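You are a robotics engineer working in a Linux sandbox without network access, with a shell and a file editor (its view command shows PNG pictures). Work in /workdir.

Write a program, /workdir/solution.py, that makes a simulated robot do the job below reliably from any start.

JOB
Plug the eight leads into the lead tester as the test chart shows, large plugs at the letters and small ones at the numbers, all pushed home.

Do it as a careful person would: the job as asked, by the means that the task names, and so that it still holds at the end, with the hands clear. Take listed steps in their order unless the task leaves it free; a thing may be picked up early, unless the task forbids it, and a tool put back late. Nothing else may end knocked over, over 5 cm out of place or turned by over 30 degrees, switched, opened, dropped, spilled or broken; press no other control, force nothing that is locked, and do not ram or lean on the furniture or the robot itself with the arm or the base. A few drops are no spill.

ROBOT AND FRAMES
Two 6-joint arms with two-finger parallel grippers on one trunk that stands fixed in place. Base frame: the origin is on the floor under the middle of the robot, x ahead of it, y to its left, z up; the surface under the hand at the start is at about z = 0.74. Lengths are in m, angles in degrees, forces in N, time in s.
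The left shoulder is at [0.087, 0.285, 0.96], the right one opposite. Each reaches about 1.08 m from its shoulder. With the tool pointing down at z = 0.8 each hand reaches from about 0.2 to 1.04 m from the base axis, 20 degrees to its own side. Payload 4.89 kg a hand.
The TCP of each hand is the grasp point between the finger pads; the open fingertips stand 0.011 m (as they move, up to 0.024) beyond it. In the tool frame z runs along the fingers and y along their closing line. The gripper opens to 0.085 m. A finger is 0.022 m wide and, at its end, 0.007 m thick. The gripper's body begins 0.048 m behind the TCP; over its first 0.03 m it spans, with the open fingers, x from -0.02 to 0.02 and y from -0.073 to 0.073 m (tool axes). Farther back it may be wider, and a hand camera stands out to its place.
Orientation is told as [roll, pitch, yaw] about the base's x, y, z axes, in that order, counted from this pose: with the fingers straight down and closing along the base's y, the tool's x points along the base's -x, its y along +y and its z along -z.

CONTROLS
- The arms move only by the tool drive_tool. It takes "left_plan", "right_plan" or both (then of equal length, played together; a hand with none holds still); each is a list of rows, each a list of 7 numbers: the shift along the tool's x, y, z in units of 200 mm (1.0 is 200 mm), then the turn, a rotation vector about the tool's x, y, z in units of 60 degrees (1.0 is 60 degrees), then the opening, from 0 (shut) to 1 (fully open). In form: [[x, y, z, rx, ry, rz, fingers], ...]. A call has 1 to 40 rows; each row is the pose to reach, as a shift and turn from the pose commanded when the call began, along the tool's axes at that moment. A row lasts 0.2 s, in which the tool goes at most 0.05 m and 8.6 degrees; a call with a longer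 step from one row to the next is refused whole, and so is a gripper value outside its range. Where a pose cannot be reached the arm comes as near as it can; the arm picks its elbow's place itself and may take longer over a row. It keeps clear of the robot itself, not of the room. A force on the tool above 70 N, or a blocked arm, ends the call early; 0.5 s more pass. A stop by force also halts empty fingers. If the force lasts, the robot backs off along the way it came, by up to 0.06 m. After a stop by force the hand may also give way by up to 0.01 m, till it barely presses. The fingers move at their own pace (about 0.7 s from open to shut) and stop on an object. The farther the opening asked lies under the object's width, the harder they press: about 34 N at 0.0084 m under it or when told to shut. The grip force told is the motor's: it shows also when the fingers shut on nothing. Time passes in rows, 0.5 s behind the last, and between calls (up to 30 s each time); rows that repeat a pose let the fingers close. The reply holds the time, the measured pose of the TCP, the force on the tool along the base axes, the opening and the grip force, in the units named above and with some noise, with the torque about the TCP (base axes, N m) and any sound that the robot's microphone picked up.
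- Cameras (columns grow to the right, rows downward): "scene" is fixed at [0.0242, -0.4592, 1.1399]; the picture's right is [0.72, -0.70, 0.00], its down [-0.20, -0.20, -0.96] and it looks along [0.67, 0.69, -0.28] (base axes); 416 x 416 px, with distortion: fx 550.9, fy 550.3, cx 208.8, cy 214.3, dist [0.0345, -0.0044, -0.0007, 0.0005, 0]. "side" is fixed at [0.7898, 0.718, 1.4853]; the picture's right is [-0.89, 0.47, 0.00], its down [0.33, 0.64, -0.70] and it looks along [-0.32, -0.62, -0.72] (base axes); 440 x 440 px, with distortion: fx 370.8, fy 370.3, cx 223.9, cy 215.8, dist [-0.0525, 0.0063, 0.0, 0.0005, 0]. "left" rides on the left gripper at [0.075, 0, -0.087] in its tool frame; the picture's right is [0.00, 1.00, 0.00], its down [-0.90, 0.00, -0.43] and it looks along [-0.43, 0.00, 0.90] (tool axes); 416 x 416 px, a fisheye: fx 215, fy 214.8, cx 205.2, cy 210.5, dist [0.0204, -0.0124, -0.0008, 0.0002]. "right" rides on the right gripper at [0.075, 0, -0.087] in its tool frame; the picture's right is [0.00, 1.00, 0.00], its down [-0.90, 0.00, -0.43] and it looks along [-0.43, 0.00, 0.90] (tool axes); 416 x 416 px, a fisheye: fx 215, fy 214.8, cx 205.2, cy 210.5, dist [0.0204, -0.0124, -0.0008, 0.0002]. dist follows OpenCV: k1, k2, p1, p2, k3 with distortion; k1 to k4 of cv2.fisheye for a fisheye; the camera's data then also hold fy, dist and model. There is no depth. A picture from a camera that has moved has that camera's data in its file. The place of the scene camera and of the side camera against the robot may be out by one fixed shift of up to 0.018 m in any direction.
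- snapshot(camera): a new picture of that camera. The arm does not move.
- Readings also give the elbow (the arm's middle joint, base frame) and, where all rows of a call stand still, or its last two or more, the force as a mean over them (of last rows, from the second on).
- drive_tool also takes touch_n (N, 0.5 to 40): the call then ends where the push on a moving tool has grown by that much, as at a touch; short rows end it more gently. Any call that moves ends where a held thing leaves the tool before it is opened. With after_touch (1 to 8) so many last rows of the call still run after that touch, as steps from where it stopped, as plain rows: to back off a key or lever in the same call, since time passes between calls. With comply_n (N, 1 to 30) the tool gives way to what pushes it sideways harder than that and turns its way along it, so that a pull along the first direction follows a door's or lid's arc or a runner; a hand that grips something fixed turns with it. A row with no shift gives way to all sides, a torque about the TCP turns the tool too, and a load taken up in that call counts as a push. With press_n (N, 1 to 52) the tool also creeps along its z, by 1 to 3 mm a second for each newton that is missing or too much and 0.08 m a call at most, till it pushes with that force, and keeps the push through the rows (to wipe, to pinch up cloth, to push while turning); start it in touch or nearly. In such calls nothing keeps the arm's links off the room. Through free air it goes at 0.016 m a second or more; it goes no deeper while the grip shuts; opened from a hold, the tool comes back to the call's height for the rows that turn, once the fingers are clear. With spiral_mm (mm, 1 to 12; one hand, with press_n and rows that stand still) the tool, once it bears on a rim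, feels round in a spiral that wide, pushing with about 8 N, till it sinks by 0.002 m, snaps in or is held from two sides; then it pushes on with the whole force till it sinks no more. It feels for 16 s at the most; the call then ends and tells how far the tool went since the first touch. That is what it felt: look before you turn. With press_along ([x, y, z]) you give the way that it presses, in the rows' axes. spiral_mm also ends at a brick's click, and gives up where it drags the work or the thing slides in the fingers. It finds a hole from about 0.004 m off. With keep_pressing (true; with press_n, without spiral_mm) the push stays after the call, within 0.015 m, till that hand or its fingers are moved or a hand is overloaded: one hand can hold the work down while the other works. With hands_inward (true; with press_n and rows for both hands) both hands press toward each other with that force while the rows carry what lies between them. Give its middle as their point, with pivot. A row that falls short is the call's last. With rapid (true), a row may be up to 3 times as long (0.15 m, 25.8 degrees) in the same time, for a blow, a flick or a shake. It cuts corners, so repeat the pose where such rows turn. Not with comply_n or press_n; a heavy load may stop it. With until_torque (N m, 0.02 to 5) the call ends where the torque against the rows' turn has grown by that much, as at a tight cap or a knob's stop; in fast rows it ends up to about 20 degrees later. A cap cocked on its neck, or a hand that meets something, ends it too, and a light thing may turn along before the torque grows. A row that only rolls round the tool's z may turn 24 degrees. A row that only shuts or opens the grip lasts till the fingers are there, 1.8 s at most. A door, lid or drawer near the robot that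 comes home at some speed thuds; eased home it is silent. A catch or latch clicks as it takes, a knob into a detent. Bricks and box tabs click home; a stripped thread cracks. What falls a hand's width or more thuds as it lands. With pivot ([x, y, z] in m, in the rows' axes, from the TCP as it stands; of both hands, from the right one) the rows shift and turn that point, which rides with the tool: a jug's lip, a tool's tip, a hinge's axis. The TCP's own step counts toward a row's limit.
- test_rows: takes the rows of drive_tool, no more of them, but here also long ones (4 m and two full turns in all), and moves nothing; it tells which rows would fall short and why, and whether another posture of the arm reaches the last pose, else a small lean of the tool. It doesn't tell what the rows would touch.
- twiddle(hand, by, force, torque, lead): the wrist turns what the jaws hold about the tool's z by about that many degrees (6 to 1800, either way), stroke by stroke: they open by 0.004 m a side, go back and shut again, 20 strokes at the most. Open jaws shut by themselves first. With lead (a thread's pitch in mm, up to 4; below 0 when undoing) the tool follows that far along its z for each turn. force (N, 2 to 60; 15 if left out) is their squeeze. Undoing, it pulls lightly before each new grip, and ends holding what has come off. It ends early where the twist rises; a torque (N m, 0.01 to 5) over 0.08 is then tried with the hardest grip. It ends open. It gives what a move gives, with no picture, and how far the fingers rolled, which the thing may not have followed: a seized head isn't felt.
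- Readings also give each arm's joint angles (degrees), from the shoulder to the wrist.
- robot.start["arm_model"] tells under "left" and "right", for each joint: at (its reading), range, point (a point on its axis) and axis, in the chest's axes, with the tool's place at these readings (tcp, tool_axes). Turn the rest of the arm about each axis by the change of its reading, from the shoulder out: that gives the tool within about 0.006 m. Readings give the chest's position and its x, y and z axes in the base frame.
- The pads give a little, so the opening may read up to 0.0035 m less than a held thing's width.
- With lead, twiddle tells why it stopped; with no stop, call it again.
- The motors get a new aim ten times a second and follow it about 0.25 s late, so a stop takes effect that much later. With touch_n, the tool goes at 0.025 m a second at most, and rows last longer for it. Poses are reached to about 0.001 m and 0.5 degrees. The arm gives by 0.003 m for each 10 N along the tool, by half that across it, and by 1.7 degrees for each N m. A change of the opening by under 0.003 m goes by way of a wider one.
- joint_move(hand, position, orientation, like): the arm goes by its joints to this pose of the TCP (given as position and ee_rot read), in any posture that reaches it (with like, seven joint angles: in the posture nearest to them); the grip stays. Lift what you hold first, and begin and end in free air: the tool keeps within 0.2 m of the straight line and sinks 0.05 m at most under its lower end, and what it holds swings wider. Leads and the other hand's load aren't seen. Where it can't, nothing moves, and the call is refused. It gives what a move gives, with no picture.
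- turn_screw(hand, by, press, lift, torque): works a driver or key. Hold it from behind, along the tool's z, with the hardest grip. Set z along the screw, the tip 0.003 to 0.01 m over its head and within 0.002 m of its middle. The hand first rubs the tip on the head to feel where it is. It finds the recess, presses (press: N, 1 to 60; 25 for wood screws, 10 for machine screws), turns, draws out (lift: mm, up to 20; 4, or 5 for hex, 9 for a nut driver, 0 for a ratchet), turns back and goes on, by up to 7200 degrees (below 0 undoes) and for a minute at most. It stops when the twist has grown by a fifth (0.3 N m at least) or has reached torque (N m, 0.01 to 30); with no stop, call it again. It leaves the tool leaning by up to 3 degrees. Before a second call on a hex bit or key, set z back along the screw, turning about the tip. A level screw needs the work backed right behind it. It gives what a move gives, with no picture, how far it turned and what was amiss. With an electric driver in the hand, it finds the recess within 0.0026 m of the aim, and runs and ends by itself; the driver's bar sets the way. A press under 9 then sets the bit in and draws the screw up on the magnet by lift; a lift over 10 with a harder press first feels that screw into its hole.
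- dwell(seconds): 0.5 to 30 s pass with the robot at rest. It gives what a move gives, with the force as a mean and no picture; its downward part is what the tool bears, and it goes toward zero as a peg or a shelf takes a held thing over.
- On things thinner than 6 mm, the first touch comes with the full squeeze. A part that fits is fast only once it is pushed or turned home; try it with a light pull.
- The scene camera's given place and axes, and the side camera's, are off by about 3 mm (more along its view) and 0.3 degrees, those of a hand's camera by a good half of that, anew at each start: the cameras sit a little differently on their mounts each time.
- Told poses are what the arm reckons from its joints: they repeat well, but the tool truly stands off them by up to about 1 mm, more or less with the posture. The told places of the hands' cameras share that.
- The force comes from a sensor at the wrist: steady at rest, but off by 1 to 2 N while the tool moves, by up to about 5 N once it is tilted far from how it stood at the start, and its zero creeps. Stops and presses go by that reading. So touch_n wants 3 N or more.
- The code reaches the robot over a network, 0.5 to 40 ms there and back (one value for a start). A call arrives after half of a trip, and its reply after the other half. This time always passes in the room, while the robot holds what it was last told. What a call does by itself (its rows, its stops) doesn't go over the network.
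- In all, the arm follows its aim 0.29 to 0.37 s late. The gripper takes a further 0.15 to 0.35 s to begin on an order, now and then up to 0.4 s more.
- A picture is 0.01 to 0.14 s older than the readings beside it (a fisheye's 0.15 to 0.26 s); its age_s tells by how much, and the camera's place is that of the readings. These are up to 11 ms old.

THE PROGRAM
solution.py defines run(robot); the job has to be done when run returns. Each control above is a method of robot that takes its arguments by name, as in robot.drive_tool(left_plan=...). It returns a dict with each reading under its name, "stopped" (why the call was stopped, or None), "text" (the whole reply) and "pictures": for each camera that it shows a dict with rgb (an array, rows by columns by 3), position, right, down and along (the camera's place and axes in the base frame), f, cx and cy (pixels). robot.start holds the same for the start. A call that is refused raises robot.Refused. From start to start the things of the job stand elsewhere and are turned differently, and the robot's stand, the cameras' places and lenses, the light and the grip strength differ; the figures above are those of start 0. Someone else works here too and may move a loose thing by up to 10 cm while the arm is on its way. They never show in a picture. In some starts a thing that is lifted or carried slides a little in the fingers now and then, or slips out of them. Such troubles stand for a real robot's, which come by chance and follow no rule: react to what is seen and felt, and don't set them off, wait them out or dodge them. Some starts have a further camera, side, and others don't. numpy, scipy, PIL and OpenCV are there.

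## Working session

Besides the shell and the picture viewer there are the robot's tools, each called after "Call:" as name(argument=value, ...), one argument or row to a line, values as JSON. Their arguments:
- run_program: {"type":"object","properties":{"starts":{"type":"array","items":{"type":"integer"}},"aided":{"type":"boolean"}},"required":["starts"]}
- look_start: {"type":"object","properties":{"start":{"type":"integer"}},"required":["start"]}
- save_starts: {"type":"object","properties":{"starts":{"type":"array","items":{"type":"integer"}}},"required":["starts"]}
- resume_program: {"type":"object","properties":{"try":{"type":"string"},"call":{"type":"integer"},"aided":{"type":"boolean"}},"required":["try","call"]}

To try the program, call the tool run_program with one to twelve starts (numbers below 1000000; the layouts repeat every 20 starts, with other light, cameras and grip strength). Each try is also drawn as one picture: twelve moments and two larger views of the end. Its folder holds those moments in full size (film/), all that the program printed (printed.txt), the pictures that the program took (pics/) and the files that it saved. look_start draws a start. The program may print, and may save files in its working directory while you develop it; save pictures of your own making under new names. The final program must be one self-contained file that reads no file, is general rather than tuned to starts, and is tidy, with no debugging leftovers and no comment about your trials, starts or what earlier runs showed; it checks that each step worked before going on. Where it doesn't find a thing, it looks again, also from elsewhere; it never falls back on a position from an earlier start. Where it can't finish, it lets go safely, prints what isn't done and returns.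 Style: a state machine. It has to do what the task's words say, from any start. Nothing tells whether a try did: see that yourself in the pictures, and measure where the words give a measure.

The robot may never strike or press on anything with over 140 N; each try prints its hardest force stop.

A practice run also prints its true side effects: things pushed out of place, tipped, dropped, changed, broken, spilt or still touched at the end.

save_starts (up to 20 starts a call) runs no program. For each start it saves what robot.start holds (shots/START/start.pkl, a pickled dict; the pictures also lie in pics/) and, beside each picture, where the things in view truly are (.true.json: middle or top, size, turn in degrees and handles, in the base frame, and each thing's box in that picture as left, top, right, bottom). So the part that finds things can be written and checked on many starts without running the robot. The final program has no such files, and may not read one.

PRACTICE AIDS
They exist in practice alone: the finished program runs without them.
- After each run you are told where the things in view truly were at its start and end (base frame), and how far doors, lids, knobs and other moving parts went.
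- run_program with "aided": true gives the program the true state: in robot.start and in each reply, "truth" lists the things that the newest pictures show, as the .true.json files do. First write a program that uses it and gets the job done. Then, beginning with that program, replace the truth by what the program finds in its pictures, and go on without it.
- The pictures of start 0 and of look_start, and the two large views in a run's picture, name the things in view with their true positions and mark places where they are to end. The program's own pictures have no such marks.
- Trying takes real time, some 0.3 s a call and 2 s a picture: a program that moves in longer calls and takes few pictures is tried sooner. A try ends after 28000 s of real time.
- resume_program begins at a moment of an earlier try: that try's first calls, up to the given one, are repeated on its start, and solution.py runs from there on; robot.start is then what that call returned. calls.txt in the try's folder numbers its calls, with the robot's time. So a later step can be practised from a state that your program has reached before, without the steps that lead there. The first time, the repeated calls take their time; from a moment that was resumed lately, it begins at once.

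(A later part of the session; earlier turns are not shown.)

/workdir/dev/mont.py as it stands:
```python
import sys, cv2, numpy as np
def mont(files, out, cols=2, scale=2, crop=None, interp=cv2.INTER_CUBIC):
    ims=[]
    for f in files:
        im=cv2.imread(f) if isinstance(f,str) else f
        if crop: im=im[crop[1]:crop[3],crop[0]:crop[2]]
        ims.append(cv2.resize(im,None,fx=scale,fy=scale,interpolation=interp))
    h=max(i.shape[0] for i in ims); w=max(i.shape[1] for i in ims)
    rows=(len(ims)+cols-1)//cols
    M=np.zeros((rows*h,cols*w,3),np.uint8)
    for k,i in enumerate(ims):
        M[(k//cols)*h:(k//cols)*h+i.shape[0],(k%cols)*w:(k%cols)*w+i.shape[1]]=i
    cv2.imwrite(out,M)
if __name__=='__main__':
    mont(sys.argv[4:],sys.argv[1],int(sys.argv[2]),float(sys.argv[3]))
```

```bash
cd /workdir && cat src/e_hand.py && sed -n 1,420p src/f_job.py
```

```text
# ---------------------------------------------------------------- the hands

FULL_OPENING = 0.085
CAMERA = np.array([-0.075, 0.0, 0.087])     # in the hand's frame (ahead, left, up)
TOOL = np.diag([-1.0, 1.0, -1.0])           # the tool's axes in the hand's frame
WRIST_OFFSET = 0.1333
WRIST_TURN = 172


def pose_for_camera(point, yaw, pitch=0.0):
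    return np.array([*(point - turned(yaw, pitch) @ CAMERA), yaw, pitch, 0.0])


class Hand:
    """One arm with its camera. A pose is (x, y, z, yaw, pitch, roll); the yaw is not wrapped."""

    def __init__(self, robot, side):
        self.robot, self.side = robot, side
        self.sign = 1 if side == "left" else -1
        self.base = np.array(robot.start["arm_model"][side]["point"][0][:2]) + robot.start["chest position"][:2]
        self.mount = np.zeros(6)
        self.white = self.colours = None        # the chart's, as this hand's camera sees them
        self.opening = FULL_OPENING
        self.aim = np.zeros(6)
        self.read(robot.start)
        self.aim = self.pose.copy()

    def read(self, reply):
        roll, pitch, yaw = reply[self.side + "_ee_rot"]
        self.pose = np.array([*reply[self.side + "_position"], self.aim[3] + wrap(yaw - self.aim[3]), pitch, roll])
        self.force = np.array(reply.get(self.side + "_mean force", reply[self.side + "_ft_force"]), float)
        self.width = reply[self.side + "_width"]
        self.heard = str(reply.get("heard", ""))
        self.stopped = reply["stopped"]

    @property
    def frame(self):
        return Frame(self.pose[:3], turned(*self.pose[3:]))

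    def reaches(self, point):
        """Whether the arm gets to this point with the fingers down."""
        return 0.26 < math.dist(point[:2], self.base) < 0.11 + math.sqrt(0.79 ** 2 - (point[2] - 0.718) ** 2)

    def within_turn(self, pose):
        """The pose with the nearest yaw that the wrist can turn to there."""
        pose = np.array([*pose, 0, 0][:6], float)
        dx, dy = pose[:2] - self.base
        middle = math.degrees(math.atan2(dy, dx) + self.sign * math.asin(min(WRIST_OFFSET / math.hypot(dx, dy), 1)))
        pose[3] = np.clip(pose[3], middle - WRIST_TURN, middle + WRIST_TURN)
        return pose

    def move(self, *poses, opening=None, step=0.045, rest=0, **options):
        """Drives through the poses and rests there for so many rows. Returns whether it got there."""
        if opening is not None:
            self.opening = min(opening, FULL_OPENING)
        path, last = [], self.aim
        for pose in map(self.within_turn, poses or [self.aim]):
            count = max(1, math.ceil(np.linalg.norm(pose[:3] - last[:3]) / step),
                        math.ceil(np.abs(pose[3:] - last[3:]).sum() / 8.2))
            path += [self.within_turn(last + (pose - last) * (i + 1) / count) for i in range(count)]
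            last = pose
        path += [last] * rest
        while path:
            count = sum(1 for _ in itertools.takewhile(lambda p: abs(p[3] - self.aim[3]) < 150, path[:40]))
            part, path = path[:count], path[count:]
            axes = turned(*self.aim[3:]) @ TOOL
            rows = [[*((pose[:3] - self.aim[:3]) @ axes / 0.2),
                     *(Rotation.from_matrix(axes.T @ turned(*pose[3:]) @ TOOL).as_rotvec(degrees=True) / 60),
                     self.opening / FULL_OPENING] for pose in part]
            if not self.drive(rows, part[-1], **options):
                return False
        return True

    def drive(self, rows, aim, **options):
        """Plays the rows. Returns whether they got to the aim; else the hand goes on from where it stands."""
        reply = self.robot.drive_tool(**{self.side + "_plan": np.array(rows).tolist()}, **options)
        self.aim = aim
        self.read(reply)
        short = "as far as the arm can" in reply["text"] or np.any(np.abs(self.pose - aim) > [0.007] * 3 + [4] * 3)
        if self.stopped or short or "commanded pose is now" in reply["text"]:
            dbg('    TEXT', short, [l for l in reply["text"].split("\n") if "row" in l or "pose" in l]) if not self.stopped else 0
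            self.aim = self.pose.copy()
        return not (self.stopped or short)

    def feel_in(self, force, spiral):
        """Presses the held plug ahead, feeling round for the hole."""
        self.drive([[0.0] * 7] * 2, self.aim, press_n=force, spiral_mm=spiral, press_along=[-1, 0, 0])
        self.aim = self.pose.copy()

    def look(self):
        return View(self.robot.snapshot(camera=self.side)["pictures"][self.side], self.mount)


# ---------------------------------------------------------------- the job

CLEAR = TABLE + 0.16                # an empty hand passes over the tester and the leads at this height
COMBING = TABLE + 0.0265            # the TCP's height with the fingertips just off the table
HANGING = 0.34                      # a plug held this high over the table has its whole lead in the air
GRIP = {"large": np.array([-0.007, 0, 0.0215]), "small": np.array([-0.007, 0, 0.023])}     # the TCP in a plug's frame
TOUCH, SNAG, PUSH = 4, 6, 15        # newtons: near the table, with a lead in hand, into a socket
ATTEMPTS = 9


def raised(pose, by):
    return pose + [0, 0, by, 0, 0, 0]


class Job:
    """The state machine. Each state is a method that returns the next one."""

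    def __init__(self, robot):
        self.robot = robot
        self.hands = [Hand(robot, "left"), Hand(robot, "right")]
        self.hand = self.hands[0]
        self.tester = self.sockets = self.ground = None
        self.seen = {}                              # the loose plugs, by (lead, kind)
        self.unknown = []                           # what looks like a plug but shows no lead's colour
        self.seated = []
        self.attempts = collections.Counter()
        self.lead = self.kind = self.lane = self.plug = None
        self.resting = None                         # the hand's pose at which the held plug lies on the table
        DEBUG['state'] = lambda: dict(mount={h.side: h.mount for h in self.hands}, tester=self.tester and (self.tester.origin, self.tester.yaw), key=self.key, white=self.hand.white, colours=self.hand.colours, seated=list(self.seated), side=self.hand.side)

    def run(self, state):
        while state:
            dbg('==', state.__name__, self.key)
            try:
                state = state()
            except self.robot.Refused as refusal:
                print("A call was refused:", refusal)
                state = self.recover if self.may_try("refusal") else None
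        self.report()

    def report(self):
        if self.sockets is None:
            print("Not done: the tester or its chart couldn't be made out, so nothing is plugged in.")
            return
        empty = [LABELS[kind][self.sockets[kind][lead]] for kind in FACE for lead in range(SOCKETS)
                 if (lead, kind) not in self.seated]
        print("")  # dbg(
        print("Not done: no plug is home in", ", ".join(sorted(empty))) if empty else print("All plugs are home.")

    @property
    def key(self):
        return self.lead, self.kind

    def may_try(self, what):
        self.attempts[what] += 1
        return self.attempts[what] <= ATTEMPTS

    def seat(self, lead, kind, back=0.0):
        """The frame of a plug that is home in its socket, or so far short of it."""
        place = socket_place(kind, self.sockets[kind][lead]) - [BODY[kind][0] / 2 + back, 0, 0]
        return Frame(self.tester.world(place), self.tester.axes)

    def gate(self, lead, kind):
        """The frame of a plug that stands just before its socket."""
        return self.seat(lead, kind, NOSE[kind][0] + 0.007)

    def holding(self, point, yaw, pitch=0.0, roll=0.0):
        """The hand's pose that puts the held plug's middle at this point."""
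        return np.array([*(point + turned(yaw, pitch, roll) @ GRIP[self.kind]), yaw, pitch, roll])

    def holds(self):
        return self.hand.opening < self.hand.width - 0.002 and self.hand.width > BODY[self.kind][2] - 0.002

    def in_front(self, point):
        """Whether the point lies on the stretch of table where only leads are to be expected."""
        ahead, left, _ = self.tester.local(point)
        return -0.27 < ahead < -0.03 and abs(left) < 0.3

    # ---- moving and looking

    def use(self, hand):
        if hand is not self.hand:
            self.park(self.hand)
            self.hand = hand

    def park(self, hand):
        if hand.aim[2] < CLEAR - 0.02:
            hand.move([*hand.aim[:2], CLEAR, *hand.aim[3:]])
        hand.move([0.5, hand.sign * 0.62, 1.2, 0])

    def travel(self, pose, **options):
        """Takes the empty hand to a pose, over whatever stands between."""
        hand = self.hand
        top = max(CLEAR, min(hand.aim[2], pose[2]))
        path = []
        if hand.aim[2] < top - 0.02:
            path.append([*hand.aim[:2], top, *hand.aim[3:]])
        if pose[2] < top - 0.02:
            path.append([*pose[:2], top, *pose[3:]])
        return hand.move(*path, pose, **options)

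    def descend(self, pose):
        """Lowers the hand to a pose near the table. Returns whether nothing was in the way."""
        if self.hand.move(raised(pose, 0.035), step=0.025):
            self.hand.move(pose, step=0.005, touch_n=TOUCH)
        return math.dist(self.hand.pose[:3], pose[:3]) < 0.0027

    def look_from(self, point, yaw, pitch=0.0):
        self.travel(pose_for_camera(point, yaw, pitch), opening=FULL_OPENING, rest=2)
        return self.hand.look()

    def look_over(self, point):
        """Looks down on the table round a point and notes the plugs there. Returns their keys."""
        point = np.array([min(point[0], self.tester.origin[0] - 0.02), point[1], TABLE + 0.25])
        while not (able := [hand for hand in self.hands if hand.reaches(pose_for_camera(point, 0))]):
            point[:2] += 0.05 * (self.tester.at(-0.15) - point)[:2]
        self.use(self.hand if self.hand in able else able[0])
        sight = Sight(self.look_from(point, 0), self.hand.white)
        self.ground.update(sight)
        found, unknown = find_plugs(sight, self.tester, self.hand.colours)
        self.unknown += [plug for plug in unknown if self.in_front(plug.pose[:3])]
        noted = set()
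        for key, plug in found.items():
            rivals = [other for other, old in self.seen.items()
                      if other == key or math.dist(old.pose[:3], plug.pose[:3]) < 0.012]
            surest = max((self.seen[other].likeness for other in rivals), default=0)
            if key not in self.seated and plug.likeness > min(surest, DISTINCT):
                self.seen = {other: old for other, old in self.seen.items() if other not in rivals} | {key: plug}
                noted.add(key)
        return noted

    def viewpoints(self):
        """Points over which the table in front of the tester and beside it is seen, the likeliest first."""
        return [self.tester.origin + [x, y, 0] for x, y in (
            (-0.04, 0.25), (-0.2, 0.17), (-0.16, -0.03), (-0.2, -0.23), (-0.03, -0.27),
            (-0.08, -0.14), (-0.08, 0.1), (-0.28, 0.26), (-0.3, 0.0), (-0.27, -0.35), (-0.1, -0.38))]

    def free_spot(self, near):
        """A bare place on the table near a point, where the plug can lie clear of the sockets with a slack wire."""
        spots = Frame([*near[:2], TABLE], self.tester.axes).at(span(0.08, 0.005)[:, None], span(0.08, 0.005)[None])
        spots = spots.reshape(-1, 3)
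        ahead = self.tester.local(spots)[:, 0]
        from_socket = np.linalg.norm(spots - self.gate(self.lead, "large").origin, axis=1)
        unfit = np.maximum(ahead + (0.08 if self.kind == "large" else 0.14), 0) + np.maximum(from_socket - 0.2, 0)
        detour = np.linalg.norm(spots[:, :2] - near[:2], axis=1)
        return spots[np.argmax(np.minimum(self.ground.room(spots), 0.03) - unfit - 0.1 * detour)]

    # ---- states: getting to know the place

    def start(self):
        spotted = (spot_tester(View(self.robot.start["pictures"][hand.side], hand.mount)) for hand in self.hands)
        self.tester = next(filter(None, spotted), None)
        self.use(self.hands[1])
        return self.find_tester

    def find_tester(self):
        places = [(self.tester.at(-0.08, 0, 0.36), self.tester.yaw)] if self.tester else []
        places += [(np.array([x, y, TABLE + 0.4]), 0) for x in (0.42, 0.52) for y in (0.1, -0.1, 0.3)]
        if self.may_try("tester"):
            for point, yaw in places:
                spotted = self.hand.reaches(pose_for_camera(point, yaw)) and spot_tester(self.look_from(point, yaw))
                if spotted:
                    self.tester = spotted
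                    return self.measure_tester
        return self.finish

    def measure_tester(self):
        sightings = []
        for ahead, left, up, yaw, pitch in [(-0.12, 0.10, 0.18, -45, -15), (-0.12, -0.10, 0.18, 45, -15),
                                            (-0.16, 0, 0.17, 0, -30)]:
            view = self.look_from(self.tester.at(ahead, left, up), self.tester.yaw + yaw, pitch)
            sightings.append((view, spot_marks(view, self.tester)))
        fit = fit_tester(sightings, self.tester, self.hand.mount)
        if fit is None:
            return self.find_tester
        self.tester, self.hand.mount = fit
        return self.study_chart if self.hand.white is None else self.survey

    def study_chart(self):
        """Each hand reads the chart with its own camera; two readings have to agree."""
        for ahead, left, up in [(-0.14, 0, 0.29), (-0.18, 0.06, 0.27), (-0.18, -0.06, 0.31), (-0.11, 0, 0.33)]:
            reading = read_chart(self.look_from(self.tester.at(ahead, left, up), 0, -62), self.tester)
            dbg('CHART', reading and (reading[0].round(), reading[2]))
            if reading is None:
                continue
            earlier = self.sockets
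            self.hand.white, self.hand.colours, self.sockets = reading
            if earlier is None:
                self.use(self.hands[0])
                return self.find_tester
            if earlier == self.sockets:
                return self.survey
        self.hand.white = None
        return self.find_tester

    def survey(self):
        self.ground, self.seen = Ground(self.tester), {}
        for count, point in enumerate(self.viewpoints(), 1):
            self.look_over(point)
            distinct = [key for key, plug in self.seen.items() if plug.likeness > DISTINCT]
            if count >= 5 and len(distinct + self.seated) == 2 * SOCKETS:
                break
        for key in distinct:
            self.ground.on_table += list(loose_wire([self.seen[key]]) if not self.seated else [self.seen[key].pose[:3]])
        _pk.dump((self.tester.origin, self.tester.yaw, {k: p.pose for k, p in self.seen.items()}, self.ground.taken), open('survey.pkl', 'wb'))  # dbg(
        print(len(distinct), end=' ')  # dbg(
        return self.choose

    # ---- states: one plug, from the table into its socket

    def choose(self):
        """The large plugs go in first. Then the small ones, the last laid first, since it lies on top.

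        A plug that has failed three times gives way to the others.
        """
        def due(key):
            return key not in self.seated and self.attempts[key] < ATTEMPTS

        gates = {lead: self.gate(lead, "large") for lead in range(SOCKETS) if due((lead, "large"))}
        small = [lead for lead, kind in reversed(self.seated) if kind == "large" and due((lead, "small"))]
        if gates:
            if self.kind:
                for left in (0.13, -0.13):
                    self.look_over(self.tester.at(-0.17, left))
            handicaps = {lead: 8 * (self.attempts[lead, "large"] // 3 + ((lead, "large") not in self.seen))
                         for lead in gates}
            self.lead, self.lane = plan_lanes(self.tester, gates, self.seen, self.ground, handicaps)
            self.kind = "large"
        elif small:
            self.lead, self.kind = min(small, key=lambda lead: self.attempts[lead, "small"] // 3), "small"
        else:
            return self.check
        self.attempts[self.key] += 1
        print(f'\n{"ROYGBUPK"[self.lead]}{self.kind[0]}', end=' ')  # dbg(
        return self.find_plug

    def find_plug(self):
        self.unknown = []
        last_seen = self.seen.pop(self.key, None)
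        likeliest = last_seen.frame.at(-0.02) if last_seen else self.seat(self.lead, "large", 0.16).origin
        for place in [likeliest - [0.02, 0, 0]] + self.viewpoints():
            if self.key in self.look_over(place):
                self.plug = self.seen[self.key]
                return self.approach
        print("unfound", len(self.unknown), end=' ')  # dbg(
        self.attempts[self.key] += 1
        hidden = [plug for plug in self.unknown
                  if all(math.dist(plug.pose[:3], known.pose[:3]) > 0.012 for known in self.seen.values())]
        if not hidden:
            return self.choose
        self.plug = min(hidden, key=lambda plug: math.dist(plug.pose[:3], likeliest))
        return self.approach

    def approach(self):
        """Picks the hand and the way round for it to turn; the wire likes best to be turned back to the left."""
        point, gate = self.plug.pose[:3], self.gate(*self.key)
        top = np.array([*point[:2], TABLE + (HANGING if self.kind == "large" else 0.15) + GRIP[self.kind][2]])
        turn = wrap(self.plug.pose[3] - self.tester.yaw + 60) - 60
        yaws = self.tester.yaw + np.array([turn, turn - math.copysign(360, turn)])

        def cost(hand, yaw):
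            return (abs(hand.within_turn([*point, yaw])[3] - yaw) + 3 * (yaw != yaws[0]) + (hand is not self.hand)
                    + 2 * self.attempts[self.key, hand.side] + 30 * (not hand.reaches(gate.at(0, 0, 0.08)))
                    + 30 * (not hand.reaches(top)) + 300 * (not hand.reaches(point)))

        hand, yaw = min(itertools.product(self.hands, yaws), key=lambda way: cost(*way))
        if cost(hand, yaw) > 100:
            print("out of reach", end=' ')  # dbg(
            return self.choose
        self.use(hand)
        self.attempts[self.key, hand.side] += 1
        self.plug.pose[3] = yaw
        return self.inspect

    def inspect(self):
        """Measures the plug in two close views."""
        hand, yaw = self.hand, self.plug.pose[3]
        frame, patches = Frame(self.plug.pose[:3], turned(yaw)), []
        for left, go in ((0.055, self.travel), (-0.055, hand.move)):
            go([*frame.at(0.025, left, 0.12), yaw], opening=FULL_OPENING, rest=2)
            patches.append(Patch(Sight(hand.look(), hand.white), frame.origin))
        self.plug = plug = Plug(self.kind, [*frame.origin, yaw, 0, 0], patches, [0.005, 0.005, 0.003, 15, 15, 8])
        dbg('    fit', plug.pose[:3].round(4), plug.pose[3:].round(), round(plug.likeness, 3), plug.colour.round(2))
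        print(hand.side[0], *(self.tester.local(plug.pose[:3]) * 1000).round().astype(int), '|', *(plug.pose[3:] - [self.tester.yaw, 0, 0]).round().astype(int), round(plug.likeness, 2), end=' ')  # dbg(
        if plug.likeness > PLAUSIBLE and lead_of(plug.colour, hand.colours) == self.lead:
            self.seen[self.key] = plug
            return self.grasp
        print("doubt", end=' ')  # dbg(
        return self.comb if plug.likeness > 0.5 and self.in_front(plug.pose[:3]) else self.choose

    def grasp(self):
        """Takes the plug by its flanks. The width of the grip tells whether it holds just those."""
        hand, (length, width, height) = self.hand, BODY[self.kind]
        point, (yaw, pitch, _) = self.plug.pose[:3].copy(), self.plug.pose[3:]
        if point[2] < TABLE + height / 2 + 0.003 and abs(pitch) < 7:
            point[2], pitch = TABLE + height / 2, 0.0
        point[2] = max(point[2], TABLE + height / 2 + length / 2 * math.sin(math.radians(abs(pitch))))
        follows = self.attempts[self.key] % 3 != 0 or pitch == 0
        self.resting = hand.within_turn(self.holding(point, yaw, pitch * follows))
        askew = length * abs(math.sin(math.radians(self.resting[3] - yaw)))
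        if not (hand.move(raised(self.resting, 0.1), opening=width + 0.007 + askew, rest=3) and self.descend(self.resting)):
            print("blocked", round((hand.pose[2] - self.resting[2]) * 1000), end=' ')  # dbg(
            return self.comb
        hand.move(opening=width - 0.003)
        gentle = hand.width
        hand.move(opening=0 if gentle < width + 0.00055 else None)
        print('w', gentle, hand.width if abs(hand.width - gentle) > 0.0004 else '', end=' ')  # dbg(
        if not self.holds():
            return self.let_go
        if hand.width < width - 0.0018:
            return self.topple
        if gentle > width + 0.00055:
            return self.shift if self.attempts[self.key] % 2 else self.comb
        return self.lift if follows and hand.reaches(self.gate(*self.key).at(0, 0, 0.08)) else self.shift

    def lift(self):
        """A large plug goes up till its whole lead hangs; a small one rises toward its socket, where its wire is slack."""
        hand = self.hand
        top = np.array([*hand.aim[:2], TABLE + HANGING + GRIP["large"][2], hand.aim[3], 0, 0])
        way = self.seat(self.lead, "large").origin - hand.aim[:3]
        if self.kind == "small":
            top[:3] = *(hand.aim[:3] + 0.45 * way)[:2], TABLE + 0.17
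        elif not hand.reaches(top):
            top[:2] += 0.5 * way[:2]
        lifted = hand.move(raised(hand.aim, 0.04), top, step=0.01, touch_n=SNAG)
        self.seen = {key: plug for key, plug in self.seen.items() if key[0] != self.lead}
        if lifted and self.holds():
            return self.lay if self.kind == "large" else self.carry
        print("snag", hand.force.round(), round(hand.pose[2] - TABLE, 2), end=' ')  # dbg(
        return self.put_back

    def lay(self):
        """Lowers the hanging lead along its lane, so that the small plug lands on free table."""
        hand, gate, (angle, length) = self.hand, self.gate(*self.key), self.lane
        lane = Frame([*gate.origin[:2], TABLE], turned(self.tester.yaw + angle))
        print(f'lane {angle} {length} c{DEBUG["plan"][1]:.1f} ->', *(self.tester.local(laid_wire(gate, *self.lane)[-1])[:2] * 1000).round().astype(int), end=' ')  # dbg(
        start = 0.135 - length / 0.7
        top, *way_down = (self.holding(lane.at(*place), lane.yaw) for place in (
            (start, 0.008, HANGING), (start, 0.008, 0.26), (start + 0.02, 0.008, 0.21), (0, 0, 0.125)))
        self.resting = self.holding(self.free_spot(gate.at(-0.09)) + UP * BODY["large"][2] / 2, self.tester.yaw)
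        laid = (hand.move(top, step=0.03, rest=3) and self.holds()
                and hand.move(*way_down, self.holding(lane.at(0, 0, 0.1), self.tester.yaw), step=0.02))
        return self.present if laid and self.holds() else self.put_back

    def carry(self):
        gate, yaw = self.gate(*self.key), self.tester.yaw
        carried = self.hand.move(self.holding(gate.at(-0.06, 0, 0.08), yaw), self.holding(gate.at(0, 0, 0.045), yaw), step=0.02)
        return self.present if carried and self.holds() else self.put_back

    def present(self):
        """Lowers the plug before its socket, and sees by the labels that the tester still stands where it did."""
        hand = self.hand
        pose = self.holding(self.gate(*self.key).origin, self.tester.yaw)
        hand.move(pose, step=0.006, touch_n=SNAG, rest=2)
        view = hand.look()
        if all(spot_label(view, self.tester, kind, index, 0.004) is None for kind in FACE for index in range(SOCKETS)):
            print("no label", end=' ')  # dbg(
            self.ground = None
        print("gate blocked", round((hand.pose[2] - pose[2]) * 1000), end=' ') if hand.pose[2] > pose[2] + 0.003 else 0  # dbg(
        return self.insert if self.ground and self.holds() and hand.pose[2] < pose[2] + 0.003 else self.put_back

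    def insert(self):
        hand = self.hand
        home = self.holding(self.seat(*self.key).origin, self.tester.yaw)  # dbg(
        for spiral in (6, 12):
            hand.move(self.holding(self.seat(*self.key, NOSE[self.kind][0] + 0.003).origin, self.tester.yaw), step=0.005)
            hand.feel_in(PUSH, spiral)
            print('[', *((hand.pose - home)[:3] @ self.tester.axes * 1000).round(1), hand.heard, ']', end=' ')  # dbg(
            if "snap" in hand.heard:
                self.seated.append(self.key)
                return self.let_go
            if not self.holds():
                return self.let_go
        hand.move(self.holding(self.gate(*self.key).origin, self.tester.yaw), step=0.005)
        return self.put_back

    def let_go(self):
        hand = self.hand
        if self.key not in self.seated and not self.holds(): print('lost', hand.width, end=' ')  # dbg(
        hand.move(opening=max(hand.width, BODY[self.kind][2]) + 0.008)
        away = hand.frame.at(0, 0, 0.04)
        hand.move([*away, *hand.aim[3:]], [*away[:2], max(away[2], CLEAR), hand.aim[3]], step=0.025)
        return self.choose if self.ground else self.find_tester

    # ---- states: setting things right

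    def put_back(self):
        """Lays a plug that didn't get into its socket on the table again."""
        hand = self.hand
        if self.holds():
            level = min(hand.aim[2] + 0.1, TABLE + 0.14)
            hand.move([*hand.aim[:2], max(hand.aim[2], level), hand.aim[3]],
                      [*(hand.aim[:2] + self.resting[:2]) / 2, level, self.resting[3]], step=0.02)
            self.descend(self.resting)
        return self.let_go

    def shift(self, roll=0.0):
        """Moves a plug that lies awkwardly to a free spot."""
        hand = self.hand
        print('shift', roll or '', end=' ')  # dbg(
        lying = self.free_spot(self.plug.pose[:3]) + UP * (0.027 if roll else BODY[self.kind][2] / 2)
        self.resting = self.holding(lying, hand.aim[3], 0, roll)
        if hand.move(raised(hand.aim, 0.035), raised(self.resting, 0.035), step=0.01, touch_n=SNAG):
            self.descend(self.resting)
        else:
            self.descend(self.holding([*hand.aim[:2], lying[2]], hand.aim[3]))
        return self.let_go

    def topple(self):
        """Tilts a plug that lies on its side, so that it falls flat when let go; the other way each time."""
        self.attempts[self.key, "topple"] += 1
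        return self.shift(58 * (-1) ** self.attempts[self.key, "topple"])

    def comb(self):
        """Slides the fingers astride along the plug and sways them, to push off what lies against it or over it."""
        hand, yaw = self.hand, self.plug.pose[3]
        print('comb', end=' ')  # dbg(
        frame = Frame([*self.plug.pose[:2], COMBING], turned(yaw))
```

```bash
cd /workdir && sed -n 420,470p src/f_job.py && cat src/b_tester.py src/c_chart.py && cat dev/dbg.py dev/t17.py dev/t16.py
```

```text
        frame = Frame([*self.plug.pose[:2], COMBING], turned(yaw))

        def astride(ahead, left=0.0):
            return hand.within_turn([*frame.at(ahead, left), yaw])

        opening = BODY[self.kind][1] + 0.009
        hand.move(opening=max(opening, hand.width + 0.004) if hand.aim[2] < COMBING + 0.02 else opening)
        for start in (-0.025, 0.03, -0.042, 0.045)[::1 if self.attempts[self.key] % 4 else -1]:
            hand.move([*hand.aim[:2], max(hand.aim[2], COMBING + 0.035), *hand.aim[3:]])
            if self.tester.local(astride(start)[:3])[0] < -0.045 and self.descend(astride(start)):
                print(start, end=' ')  # dbg(
                hand.move(astride(-math.copysign(0.025, start)), astride(0), astride(0, 0.018), astride(0, -0.018),
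                          astride(0), step=0.005, touch_n=TOUCH)
                break
        hand.move([*hand.aim[:2], CLEAR, hand.aim[3]], step=0.025)
        return self.choose

    def recover(self):
        """After a refused call: frees the hand and begins again with the tester."""
        self.ground = None
        return self.put_back if self.kind and self.holds() else self.find_tester

    # ---- states: the end

    def check(self):
        """Looks at the sockets; a plug whose socket shows empty has come out and is due again."""
        empty = set()
        for ahead, left, up, yaw, pitch in [(-0.17, 0.06, 0.2, -15, -25), (-0.17, -0.06, 0.2, 15, -25)]:
            view = self.look_from(self.tester.at(ahead, left, up), self.tester.yaw + yaw, pitch)
            empty |= {(lead, kind) for lead, kind in self.seated
                      if spot_socket(view, self.tester, kind, self.sockets[kind][lead], 0.003) is not None}
        print('\nEMPTY', empty) if empty else 0  # dbg(
        self.seated = [key for key in self.seated if key not in empty]
        return self.choose if empty else self.finish

    def finish(self):
        self.park(self.hand)


def run(robot):
    robot = Logged(robot)  # dbg(
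    job = Job(robot)
    job.run(job.start)


# ---------------------------------------------------------------- the tester

# The tester's frame lies on the table under the middle of the lower row, with "ahead" into the sockets.
SOCKETS = 8
PITCH = 0.038
TESTER_HALF = 0.159
TESTER_DEPTH = 0.102
FACE = {"large": 0.0, "small": 0.034}
SOCKET_HEIGHT = {"large": 0.0212, "small": 0.0674}
TIER_HEIGHT = {"large": 0.0447, "small": 0.0927}
HOLE = {"large": (0.0092, 0.015), "small": (0.0076, 0.0106)}
LABEL_AHEAD = 0.0154
LABELS = {"large": "ABCDEFGH", "small": "12345678"}
# Each sign as strokes through points of a 9 x 9 grid, a point being two digits: rightward, downward.
STROKES = {"A": "084088 2666", "B": "0060726304 0464858768080400", "C": "82603012041638688786",
           "D": "0050728476580800", "E": "80000888 0474", "F": "800008 0474", "G": "8260301204163868868555",
           "H": "0008 8088 0484", "1": "024048 0888", "2": "022060820708 0888", "3": "012060826334 346486682807",
           "4": "68600686", "5": "70100453856828 2807", "6": "71603003062868866404", "7": "00804438",
           "8": "3412306072548668280634 3454"}
MOUNT_SPREAD = np.array([0.002] * 3 + [0.0035] * 3)


def socket_place(kind, index):
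    return np.array([FACE[kind], ((SOCKETS - 1) / 2 - index) * PITCH, SOCKET_HEIGHT[kind]])


def label_place(kind, index):
    return socket_place(kind, index) * [1, 1, 0] + [LABEL_AHEAD, 0, TIER_HEIGHT[kind]]


def drawn_sign(sign):
    """A sign as large as on the tester, at half a millimetre a pixel."""
    ink = np.zeros((164, 196), np.uint8)
    pitch = [12.0 if sign.isalpha() else 8.5, 13.5]
    strokes = [np.int32((np.reshape([int(c) for c in stroke], (-1, 2)) - 4) * pitch + [98, 82])
               for stroke in STROKES[sign].split()]
    return cv2.resize(np.float32(cv2.polylines(ink, strokes, False, 1, 24)), (49, 41), interpolation=cv2.INTER_AREA)


def spot_tester(view):
    """The tester's rough frame, from the two dark label strips on its tiers; None if they don't show."""
    step = 0.002
    ahead, left = span(0.0175, step), span(TESTER_HALF, step)
    strip = 1 - soft_box(ahead, left, 0.0235, 0.312, step)
    for index in range(SOCKETS):
        strip += 0.55 * soft_box(ahead, left - socket_place("large", index)[1], 0.016, 0.013, step)
    middle = view.position + (view.axes[2] - 0.3 * view.axes[1]) * (view.position[2] - TABLE)
    grid = span(0.42, step)

    def search(yaw):
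        frame = Frame([middle[0], middle[1], TABLE], turned(yaw))
        score = sum(cv2.matchTemplate(
            view.sample(frame.at(grid[:, None] + FACE[kind] + LABEL_AHEAD, grid[None], TIER_HEIGHT[kind]), view.grey),
            strip, cv2.TM_CCOEFF_NORMED) for kind in FACE) / 2
        _, top, _, (col, row) = cv2.minMaxLoc(score)
        return top, Frame(frame.at(grid[row + len(ahead) // 2], grid[col + len(left) // 2]), frame.axes)

    _, frame = max((search(yaw) for yaw in range(-60, 61, 3)), key=lambda found: found[0])
    score, frame = max((search(frame.yaw + d) for d in span(2, 0.5)), key=lambda found: found[0])
    return frame if score > 0.5 else None


def spot_socket(view, tester, kind, index, reach=0.008):
    """The pixel of an empty socket that shows near its expected place, or None."""
    step = 0.0005
    socket = Frame(tester.world(socket_place(kind, index)), tester.axes)
    sight = socket.local(view.position)
    if -sight[0] < 0.3 * np.linalg.norm(sight):
        return None
    blur = 0.8 * np.linalg.norm(sight) / view.focal[0]
    up, left = span(0.0125, step), span(0.0155, step)
    template = (soft_box(up, left, 0.0156, 0.0211, blur) - soft_box(up, left, 0.020, 0.0255, blur)
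                - soft_box(up, left, *HOLE[kind], blur))
    seen = view.sample(socket.at(0, span(0.0155 + reach, step)[None], span(0.0125 + reach, step)[:, None]), view.grey)
    score, (up, left) = best_match(seen, template)
    return view.project(socket.at(0, left * step, up * step)) if score > 0.78 else None


def spot_label(view, tester, kind, index, reach=0.008):
    """The pixel of a socket's letter or number that shows near its expected place, or None."""
    step = 0.0005
    label = Frame(tester.world(label_place(kind, index)), tester.axes)
    sight = label.local(view.position)
    if sight[2] < 0.4 * np.linalg.norm(sight):
        return None
    blur = 0.9 * np.linalg.norm(sight) / view.focal[0] / step
    template = cv2.GaussianBlur(drawn_sign(LABELS[kind][index]), (0, 0), blur, borderType=cv2.BORDER_CONSTANT)
    seen = view.sample(label.at(-span(0.010 + reach, step)[:, None], -span(0.012 + reach, step)[None]), view.grey)
    score, (back, right) = best_match(seen, template)
    return view.project(label.at(-back * step, -right * step)) if score > 0.75 else None


def spot_marks(view, tester):
    """The empty sockets and the labels that show: each one's place on the tester, its pixel, and how sure that is."""
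    marks = [(place(kind, index), spot(view, tester, kind, index), spread)
             for place, spot, spread in ((socket_place, spot_socket, 0.3), (label_place, spot_label, 1.0))
             for kind in FACE for index in range(SOCKETS)]
    return [mark for mark in marks if mark[1] is not None]


def fit_tester(sightings, tester, mount):
    """Fits the tester's frame and the camera's mount to marks seen in views; None if they don't agree."""
    def unpack(x):
        return Frame(tester.origin + [*x[:2], 0], turned(tester.yaw + math.degrees(x[2]))), mount + x[3:]

    def misses(x):
        frame, trial = unpack(x)
        out = []
        for view, marks in sightings:
            view.remount(trial)
            out += [(view.project(frame.world(place)) - pixel) / spread for place, pixel, spread in marks]
        return np.concatenate([np.ravel(out), trial / MOUNT_SPREAD])

    if sum(len(marks) >= 4 for _, marks in sightings) < 2:
        return None
    fit = least_squares(misses, np.zeros(9), loss="soft_l1", x_scale=0.001)
    dbg('FIT', [len(marks) for _, marks in sightings], unpack(fit.x)[0].origin.round(4), round(unpack(fit.x)[0].yaw, 2), (unpack(fit.x)[1] * 1000).round(1), np.median(np.abs(fit.fun)).round(2))
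    return unpack(fit.x) if np.median(np.abs(fit.fun)) < 0.8 else None


# ---------------------------------------------------------------- the chart

SIGN_COLUMN = {"large": 0.315, "small": 0.585}   # right of a cell's swatch, as a share of the cell's width
CELLS = np.array([(column, row) for column in range(2) for row in range(4)], np.float32)


def sign_shape(ink):
    """A sign's ink, brought to a common place and size."""
    m = cv2.moments(ink)
    grid = span(2.4, 0.15).astype(np.float32)
    x = m["m10"] / m["m00"] + grid * math.sqrt(m["mu20"] / m["m00"])
    y = m["m01"] / m["m00"] + grid * math.sqrt(m["mu02"] / m["m00"])
    shape = cv2.GaussianBlur(cv2.remap(ink, *np.meshgrid(np.float32(x), np.float32(y)), cv2.INTER_LINEAR), (0, 0), 1.0)
    shape -= shape.mean()
    return shape.ravel() / np.linalg.norm(shape)


def find_swatches(sheet):
    """The map from (column, row) of the chart's cells to their swatches' pixels in an upright picture."""
    darkest = sheet.min(2)
    paper = cv2.morphologyEx(cv2.GaussianBlur(darkest, (0, 0), 1), cv2.MORPH_CLOSE, np.ones((31, 21)))
    solid = cv2.morphologyEx(np.uint8(darkest < 0.75 * paper), cv2.MORPH_OPEN, np.ones((7, 29)))
    _, _, boxes, middles = cv2.connectedComponentsWithStats(solid)
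    spots = [middle for (_, _, wide, high, area), middle in zip(boxes, middles)
             if 42 < wide < 100 and area < 0.33 * wide ** 2 and area > 0.6 * wide * high]
    best, best_miss = None, 2.5
    for chosen in itertools.islice(itertools.combinations(sorted(spots, key=lambda p: p[0]), len(CELLS)), 4000):
        chosen = np.float32(sorted(chosen[:4], key=lambda p: p[1]) + sorted(chosen[4:], key=lambda p: p[1]))
        grid, _ = cv2.findHomography(CELLS, chosen)
        if grid is not None:
            miss = np.abs(cv2.perspectiveTransform(CELLS[None], grid)[0] - chosen).max()
            if miss < best_miss:
                best, best_miss = grid, miss
    return best


def read_chart(view, tester):
    """Reads the chart behind the tester.

    Returns the paper's colour and, for each lead, its colour relative to the paper and its two sockets;
    None if the chart isn't legible in this view.
    """
    stand = Frame(tester.at(0.17, 0, 0.12), turned(heading(view.axes[2:].T), 15))
    sheet = view.sample(stand.at(0, -span(0.36, 0.001)[None], -span(0.18, 0.001)[:, None]))
    grid = find_swatches(sheet)
    if grid is None:
        return None

    def cut(cell, right, down, half_wide, half_high):
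        places = np.stack(np.meshgrid(right + span(half_wide, 0.005), down + span(half_high, 0.022)), -1) + cell
        pixels = np.float32(cv2.perspectiveTransform(places, grid))
        return cv2.remap(sheet, pixels[..., 0], pixels[..., 1], cv2.INTER_LINEAR)

    papers = np.array([np.median(cut(cell, 0.46, 0.2, 0.02, 0.25), (0, 1)) for cell in CELLS])
    if papers.sum(1).min() < 0.6 * papers.sum(1).max():
        return None
    colours = np.array([np.median(cut(cell, 0, 0, 0.12, 0.06), (0, 1)) for cell in CELLS]) / papers
    sockets = {}
    for kind, signs in LABELS.items():
        shapes = []
        for cell in CELLS:
            grey = cut(cell, SIGN_COLUMN[kind], 0.19, 0.11, 0.44).mean(2)
            dark, light = np.percentile(grey, [3, 85])
            shapes.append(sign_shape(np.float32(np.clip((light - grey) / (light - dark + 1) - 0.3, 1e-6, 0.6))))
        likeness = np.array(shapes) @ np.array([sign_shape(drawn_sign(sign)) for sign in signs]).T
        rows, columns = linear_sum_assignment(-likeness)
        dbg('   signs', likeness[rows, columns].min().round(2))
        if likeness[rows, columns].min() < 0.6:
            return None
        sockets[kind] = columns.tolist()
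    return np.median(papers, 0), colours, sockets


import pickle as _pk, time as _tm
_log = open('log.txt', 'w', buffering=1)
def dbg(*a): print(*a, file=_log)
class Logged:
    def __init__(self, robot):
        self._r = robot; self.start = robot.start; self.Refused = robot.Refused; self.n = 0; self.last = {}
    def __getattr__(self, name):
        def call(**kw):
            t0 = _tm.time()
            r = getattr(self._r, name)(**kw)
            self.n += 1
            if name == 'snapshot':
                d = dict(r); d['last'] = self.last; d['hand'] = DEBUG.get('state', lambda: None)()
                _pk.dump(d, open(f'v_{self.n:04d}.pkl', 'wb'))
                dbg(f'  [{self.n}] snap {kw["camera"]}')
            elif 't' in r:
                self.last = {k: v for k, v in r.items() if k not in ('pictures', 'truth', 'text')}
                s = 'left' if 'left_plan' in kw or kw.get('hand') == 'left' or name == 'dwell' else 'right'
                o = {k: v for k, v in kw.items() if not k.endswith('plan')}
                dbg(f"  [{self.n}] t={r['t']} ({_tm.time()-t0:.0f}s) {s[0]} n={len(kw.get(s+'_plan', []))} {o or ''} p={r[s+'_position']} r={r[s+'_ee_rot']} F={r.get(s+'_mean force', r[s+'_ft_force'])} w={r[s+'_width']} {r.get('heard', '')} {r['stopped'] or ''}")
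            return r
        return call
DEBUG = {}
from seq import *
import lv
def dbg(*a):
    if a[0].strip()=='spot' and -280<a[1][0]: print(*a)
lv.dbg=dbg
for run,ns in (('018_start47',(102,106,110,120,129,142)),('016_start56',(287,304)),('016_start51',(365,396)),('016_start47',(310,371))):
  for n in ns:
    v=load(run,n); h=v.r['hand']; T=Frame(h['tester'][0],turned(h['tester'][1])); print(run,n)
    find_plugs(Sight(v,h['white']),T,h['colours'])
# close-up fits on the distractors
from seq import *
for run,ns in (('016_start45',(210,212)),('016_start47',(211,213)),('016_start56',(211,213)),('016_start56',(310,322))):
    vs=[load(run,n) for n in ns]; h=vs[0].r['hand']; T=Frame(h['tester'][0],turned(h['tester'][1]))
    ss=[Sight(v,h['white']) for v in vs]
    for spot in white_spots(ss[1],T):
        p=Patch(ss[1],spot); kind,score,pose=max(likely_poses(p,spot),key=lambda l:l[1])
        pl=Plug(kind,pose,[Patch(s,np.array(pose[:3])) for s in ss],[0.005,0.005,0.003,15,15,8])
        print(run,(T.local(spot)*1000).astype(int),kind,round(score,2),round(pl.likeness,2),pl.colour.round(2),lead_of(pl.colour,h['colours']))
    print(h['colours'][7])
```

```bash
cd /workdir && cat runs/018_start47/printed.txt | head -60; ls runs; ls dev; cat dev/lv.py dev/seq.py
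```

```text
16 
Gl l -52 -45 8 | 37 0 -1 0.99 w 0.0201  lane -8 0.155 c1.7 -> -187 -136 [ 1.2 0.1 1.0 snap ] 
Ul l -86 9 7 | 4 -1 -3 0.97 w 0.0201  lane 8 0.2 c0.6 -> -225 -66 [ 2.3 0.1 0.7 snap ] 
Yl l -75 65 8 | -31 0 -3 0.97 w 0.0201  lane 24 0.2 c4.6 -> -207 38 [ 0.4 0.4 1.0 snap ] 
Kl unfound 5 l -93 149 -18 | -53 64 -35 0.57 doubt comb -0.025 
Ol l -106 -195 8 | -19 1 -4 0.96 w 0.0201  lane 48 0.2 c1.4 -> -158 -211 gate blocked 4 
Ol r -134 -87 14 | 22 -13 4 0.96 w 0.0205  lane 48 0.2 c1.3 -> -158 -211 [ -1.7 1.3 -0.1 snap ] 
Pl r -188 -270 8 | -5 -1 -2 0.95 w 0.0201  lane 48 0.2 c0.8 -> -158 -249 [ 0.3 0.8 0.0 snap ] 
Bl l -206 267 7 | -1 1 -3 0.97 w 0.0201  lane -24 0.2 c0.0 -> -225 150 [ 1.7 0.8 -0.3 snap ] 
Kl unfound 13 r -163 93 3 | -114 44 -7 0.64 doubt comb 0.045 
Rl l -25 305 7 | 12 -1 -3 0.97 w 0.0201  lane -8 0.2 c0.3 -> -231 61 [ 1.7 0.2 -0.5 snap ] 
Kl r -68 -419 11 | -180 -4 7 0.87 blocked -3 comb 
Kl r -3 -372 11 | 179 -4 10 0.88 w 0.0201  shift  
Kl r -68 -419 11 | -180 -4 7 0.88 w 0.0201  lane -8 0.185 c1.5 -> -217 21 gate blocked 35 
Kl l -106 -22 12 | -181 -4 6 0.92 w 0.0221  comb 0.045 
Kl r -75 -31 13 | 154 -3 7 0.89 w 0.0221  shift  
Rs l -231 73 6 | -140 0 1 0.99 w 0.0152  [ 0.3 -0.4 0.5 snap ] 
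Bs l -227 167 6 | -162 -3 0 0.99 w 0.0149  [ -0.3 0.7 1.1 snap ] 
Ps l -143 -222 6 | -72 -2 -6 0.93 w 0.0152  [ 2.9 -0.3 3.1 snap ] 
Os l -141 -184 6 | -74 0 -4 0.98 w 0.0152  [ 0.4 0.2 0.3 snap ] 
Ys l -169 99 7 | -106 1 -1 0.99 w 0.0149  [ 0.7 0.1 0.4 snap ] 
Us l -207 -48 6 | -119 -2 1 0.99 w 0.0149  [ 1.2 -0.2 0.3 snap ] 
Gs l -225 -190 7 | -120 -1 0 0.99 w 0.0149  [ 1.0 -0.1 1.3 snap ] 
Not done: no plug is home in 5, D
002_start0
003_start0
004_start0
005_start0
006_start0
007_start0
008_start17
008_start3
008_start5
008_start8
009_start3
009_start8
010_start10
011_start3
011_start8
012_start8
013_start20
013_start21
013_start22
013_start23
013_start24
013_start25
013_start26
013_start27
013_start28
013_start29
014_start20
015_start43
015_start48
016_start41
016_start45
016_start46
016_start47
016_start51
016_start56
017_start45
018_start40
018_start44
018_start46
018_start47
018_start51
018_start56
base.py
dbg.py
e1.py
e2.py
e3.py
e4.py
e5.py
e6.py
e7.py
exp.sh
layouts.pkl
layouts.py
lv.py
m1.py
m10.py
m11.py
m2.py
m3.py
m4.py
m5.py
m6.py
m7.py
m8.py
m9.py
mont.py
resume.py
seq.py
spots.pkl
src_v2
src_v3
t1.py
t10.py
t11.py
t12.py
t13.py
t14.py
t15.py
t16.py
t17.py
t2.py
t3.py
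t4.py
t5.py
t6.py
t7.py
t8.py
t9.py
x0.npy
x1.py
x2.py
import sys,pickle,glob,time; sys.path.insert(0,'/workdir/dev')
from mont import mont
DEBUG={}
def dbg(*a): pass
for _f in sorted(glob.glob('/workdir/src/[a-e]_*.py')): exec(compile(open(_f).read(),_f,'exec'))
def load(run,n,mount=None):
    r=pickle.load(open(f'/workdir/runs/{run}/v_{n:04d}.pkl','rb'))
    if mount is None:
        if r.get('hand'): mount=r['hand']['mount'][list(r['pictures'])[0]]
        else: mount=pickle.load(open(f'/workdir/runs/{run}/fit.pkl','rb'))[2]
    v=View(list(r['pictures'].values())[0],mount); v.r=r
    return v
def bgr(v): return np.ascontiguousarray(v.rgb[::-1,::-1,::-1]).astype(np.uint8)
def tester_of(run):
    o,y,_=pickle.load(open(f'/workdir/runs/{run}/fit.pkl','rb')); return Frame(o,turned(y))
# seq.py run state[,state] [cols scale] [from to] : montage of the pictures taken in these states
from lv import *
import re
def shots(run):
    st=None; out=[]
    for l in open(f'/workdir/runs/{run}/log.txt'):
        if l.startswith('=='): st=l[3:].strip()
        m=re.match(r'\s+\[(\d+)\] snap',l)
        if m: out.append((int(m.group(1)),st))
    return out
if __name__=='__main__':
    run=sys.argv[1]; sel=sys.argv[2].split(','); cols=int(sys.argv[3]); sc=float(sys.argv[4])
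    lo,hi=(int(sys.argv[5]),int(sys.argv[6])) if len(sys.argv)>6 else (0,1e9)
    crop=eval(sys.argv[7]) if len(sys.argv)>7 else (0,0,416,416)
    ims=[]
    for n,st in shots(run):
        if (st.split()[0] in sel or str(n) in sel or sel==['all']) and lo<=n<=hi:
            im=np.ascontiguousarray(bgr(load(run,n))[crop[1]:crop[3],crop[0]:crop[2]])
            im=cv2.resize(np.uint8(255*(im/255)**0.8),None,fx=sc,fy=sc,interpolation=cv2.INTER_CUBIC)
            cv2.putText(im,f'{n} '+re.sub(r"[(),']",'',st),(3,13),0,0.45,(0,255,255),1,cv2.LINE_AA); ims.append(im)
    print(len(ims)); mont(ims,sys.argv[8] if len(sys.argv)>8 else '/workdir/v/a.png',cols,1)
```

```bash
cd /workdir/dev && python seq.py 018_start47 all 4 0.9 100 150 && python t17.py 2>&1 | head -150
```

```text
21
018_start47 102
    spot [-253  238] small 0.98 0.99 [0.36 0.5  0.83] 4 0
    spot [-202  267] large 0.97 0.99 [0.36 0.49 0.81] 4 -1
    spot [-184   65] small 0.98 0.98 [0.8  0.67 0.19] 2 -97
    spot [-154   87] small 0.98 0.99 [0.28 0.26 0.25] 7 72
    spot [-102  138] large 0.91 0.96 [0.28 0.27 0.28] 7 70
    spot [-95 160] large 0.78 0.82 [0.52 0.44 0.36] None -114
    spot [-62 266] small 0.98 1.0 [0.75 0.29 0.26] 0 11
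018_start47 106
    spot [-255  239] small 0.97 0.99 [0.35 0.49 0.8 ] 4 -1
    spot [-204  268] large 0.98 0.99 [0.36 0.49 0.8 ] 4 -1
    spot [-184   66] small 0.97 0.99 [0.77 0.64 0.19] 2 -96
    spot [-154   88] small 0.98 0.98 [0.34 0.33 0.33] 7 71
    spot [-104  139] large 0.91 0.95 [0.32 0.3  0.31] 7 70
    spot [-95 159] large 0.74 0.77 [0.47 0.4  0.34] None -114
    spot [-62 267] small 0.99 0.99 [0.74 0.28 0.25] 0 11
    spot [-20 306] large 0.99 0.99 [0.66 0.26 0.23] 0 11
018_start47 110
    spot [-253  238] small 0.98 0.99 [0.37 0.51 0.84] 4 -1
    spot [-203  267] large 0.98 0.99 [0.36 0.49 0.83] 4 -1
    spot [-183   65] small 0.98 0.99 [0.79 0.66 0.21] 2 -97
    spot [-153   89] small 0.98 0.98 [0.31 0.29 0.28] 7 71
    spot [-102  138] large 0.92 0.96 [0.3  0.27 0.26] 7 69
    spot [-94 158] large 0.77 0.8 [0.53 0.45 0.38] 7 -119
    spot [-63 266] small 0.98 0.99 [0.68 0.24 0.21] 0 11
018_start47 120
    spot [-185   67] small 0.97 0.98 [0.71 0.59 0.19] 2 -98
    spot [-155   89] small 0.98 0.99 [0.28 0.27 0.26] 7 71
    spot [-104  142] large 0.93 0.97 [0.29 0.27 0.28] 7 70
    spot [-96 162] large 0.78 0.81 [0.5  0.42 0.35] None -110
    spot [-63 266] small 0.99 1.0 [0.73 0.3  0.27] 0 12
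018_start47 129
    spot [-239 -294] small 0.95 0.98 [0.48 0.3  0.38] 6 -4
    spot [-188 -269] large 0.95 0.98 [0.92 0.58 0.73] 6 -4
    spot [-162 -205] small 0.95 0.98 [0.91 0.55 0.27] 1 -19
    spot [-105 -192] large 0.95 0.99 [0.91 0.55 0.31] 1 -19
    spot [ -64 -418] large 0.86 0.89 [0.56 0.45 0.34] None -180
    spot [ -26 -469] large 0.86 0.87 [0.71 0.59 0.48] None 175
    spot [  -9 -369] large 0.86 0.87 [0.66 0.55 0.43] None -185
018_start47 142
    spot [-253  238] small 0.97 0.99 [0.37 0.5  0.82] 4 -1
    spot [-202  267] large 0.97 0.99 [0.36 0.48 0.8 ] 4 -1
    spot [-168   97] large 0.76 0.76 [0.54 0.45 0.36] None -31
    spot [-152   89] large 0.77 0.77 [0.62 0.51 0.42] None 145
    spot [-70 108] small 0.9 0.94 [0.26 0.23 0.21] 7 53
    spot [-62 266] small 0.99 0.99 [0.72 0.29 0.26] 0 12
016_start56 287
    spot [-210  108] small 0.92 0.98 [0.17 0.15 0.12] None -166
    spot [-190  189] small 0.96 0.98 [0.55 0.19 0.17] 0 163
    spot [-175  272] small 0.96 0.96 [0.92 0.78 0.25] 2 172
    spot [-143  275] small 0.89 0.93 [0.38 0.57 1.19] None 144
    spot [-136  261] small 0.89 0.93 [0.38 0.57 1.2 ] None 144
016_start56 304
    spot [-208  110] small 0.96 0.98 [0.18 0.17 0.15] 7 -166
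    spot [-192  191] small 0.97 0.99 [0.72 0.24 0.21] 0 163
    spot [-175  272] small 0.95 0.98 [0.96 0.82 0.28] 2 -181
    spot [-138  261] small 0.87 0.91 [0.37 0.58 1.27] None 147
016_start51 365
    spot [-209  106] small 0.79 0.88 [0.97 0.97 0.94] None -164
    spot [-197  209] small 0.97 0.99 [0.22 0.37 0.66] 4 -177
    spot [-186  116] small 0.81 0.82 [0.6  0.25 0.22] 0 -144
016_start51 396
    spot [-210  107] small 0.86 0.98 [0.15 0.14 0.13] 7 -166
    spot [-197  198] small 0.93 0.96 [0.3  0.43 0.7 ] 4 134
    spot [-189   98] small 0.83 0.94 [0.62 0.18 0.14] 0 -135
016_start47 310
    spot [-213  -60] small 0.97 0.99 [0.38 0.26 0.48] 5 -115
    spot [-198   65] small 0.81 0.85 [0.23 0.22 0.21] 7 92
    spot [-184   52] small 0.83 0.88 [0.85 0.71 0.22] 2 -100
016_start47 371
    spot [-191   78] small 0.95 0.98 [0.22 0.21 0.2 ] 7 86
    spot [-179   48] small 0.9 0.94 [0.76 0.63 0.23] 2 -102
```

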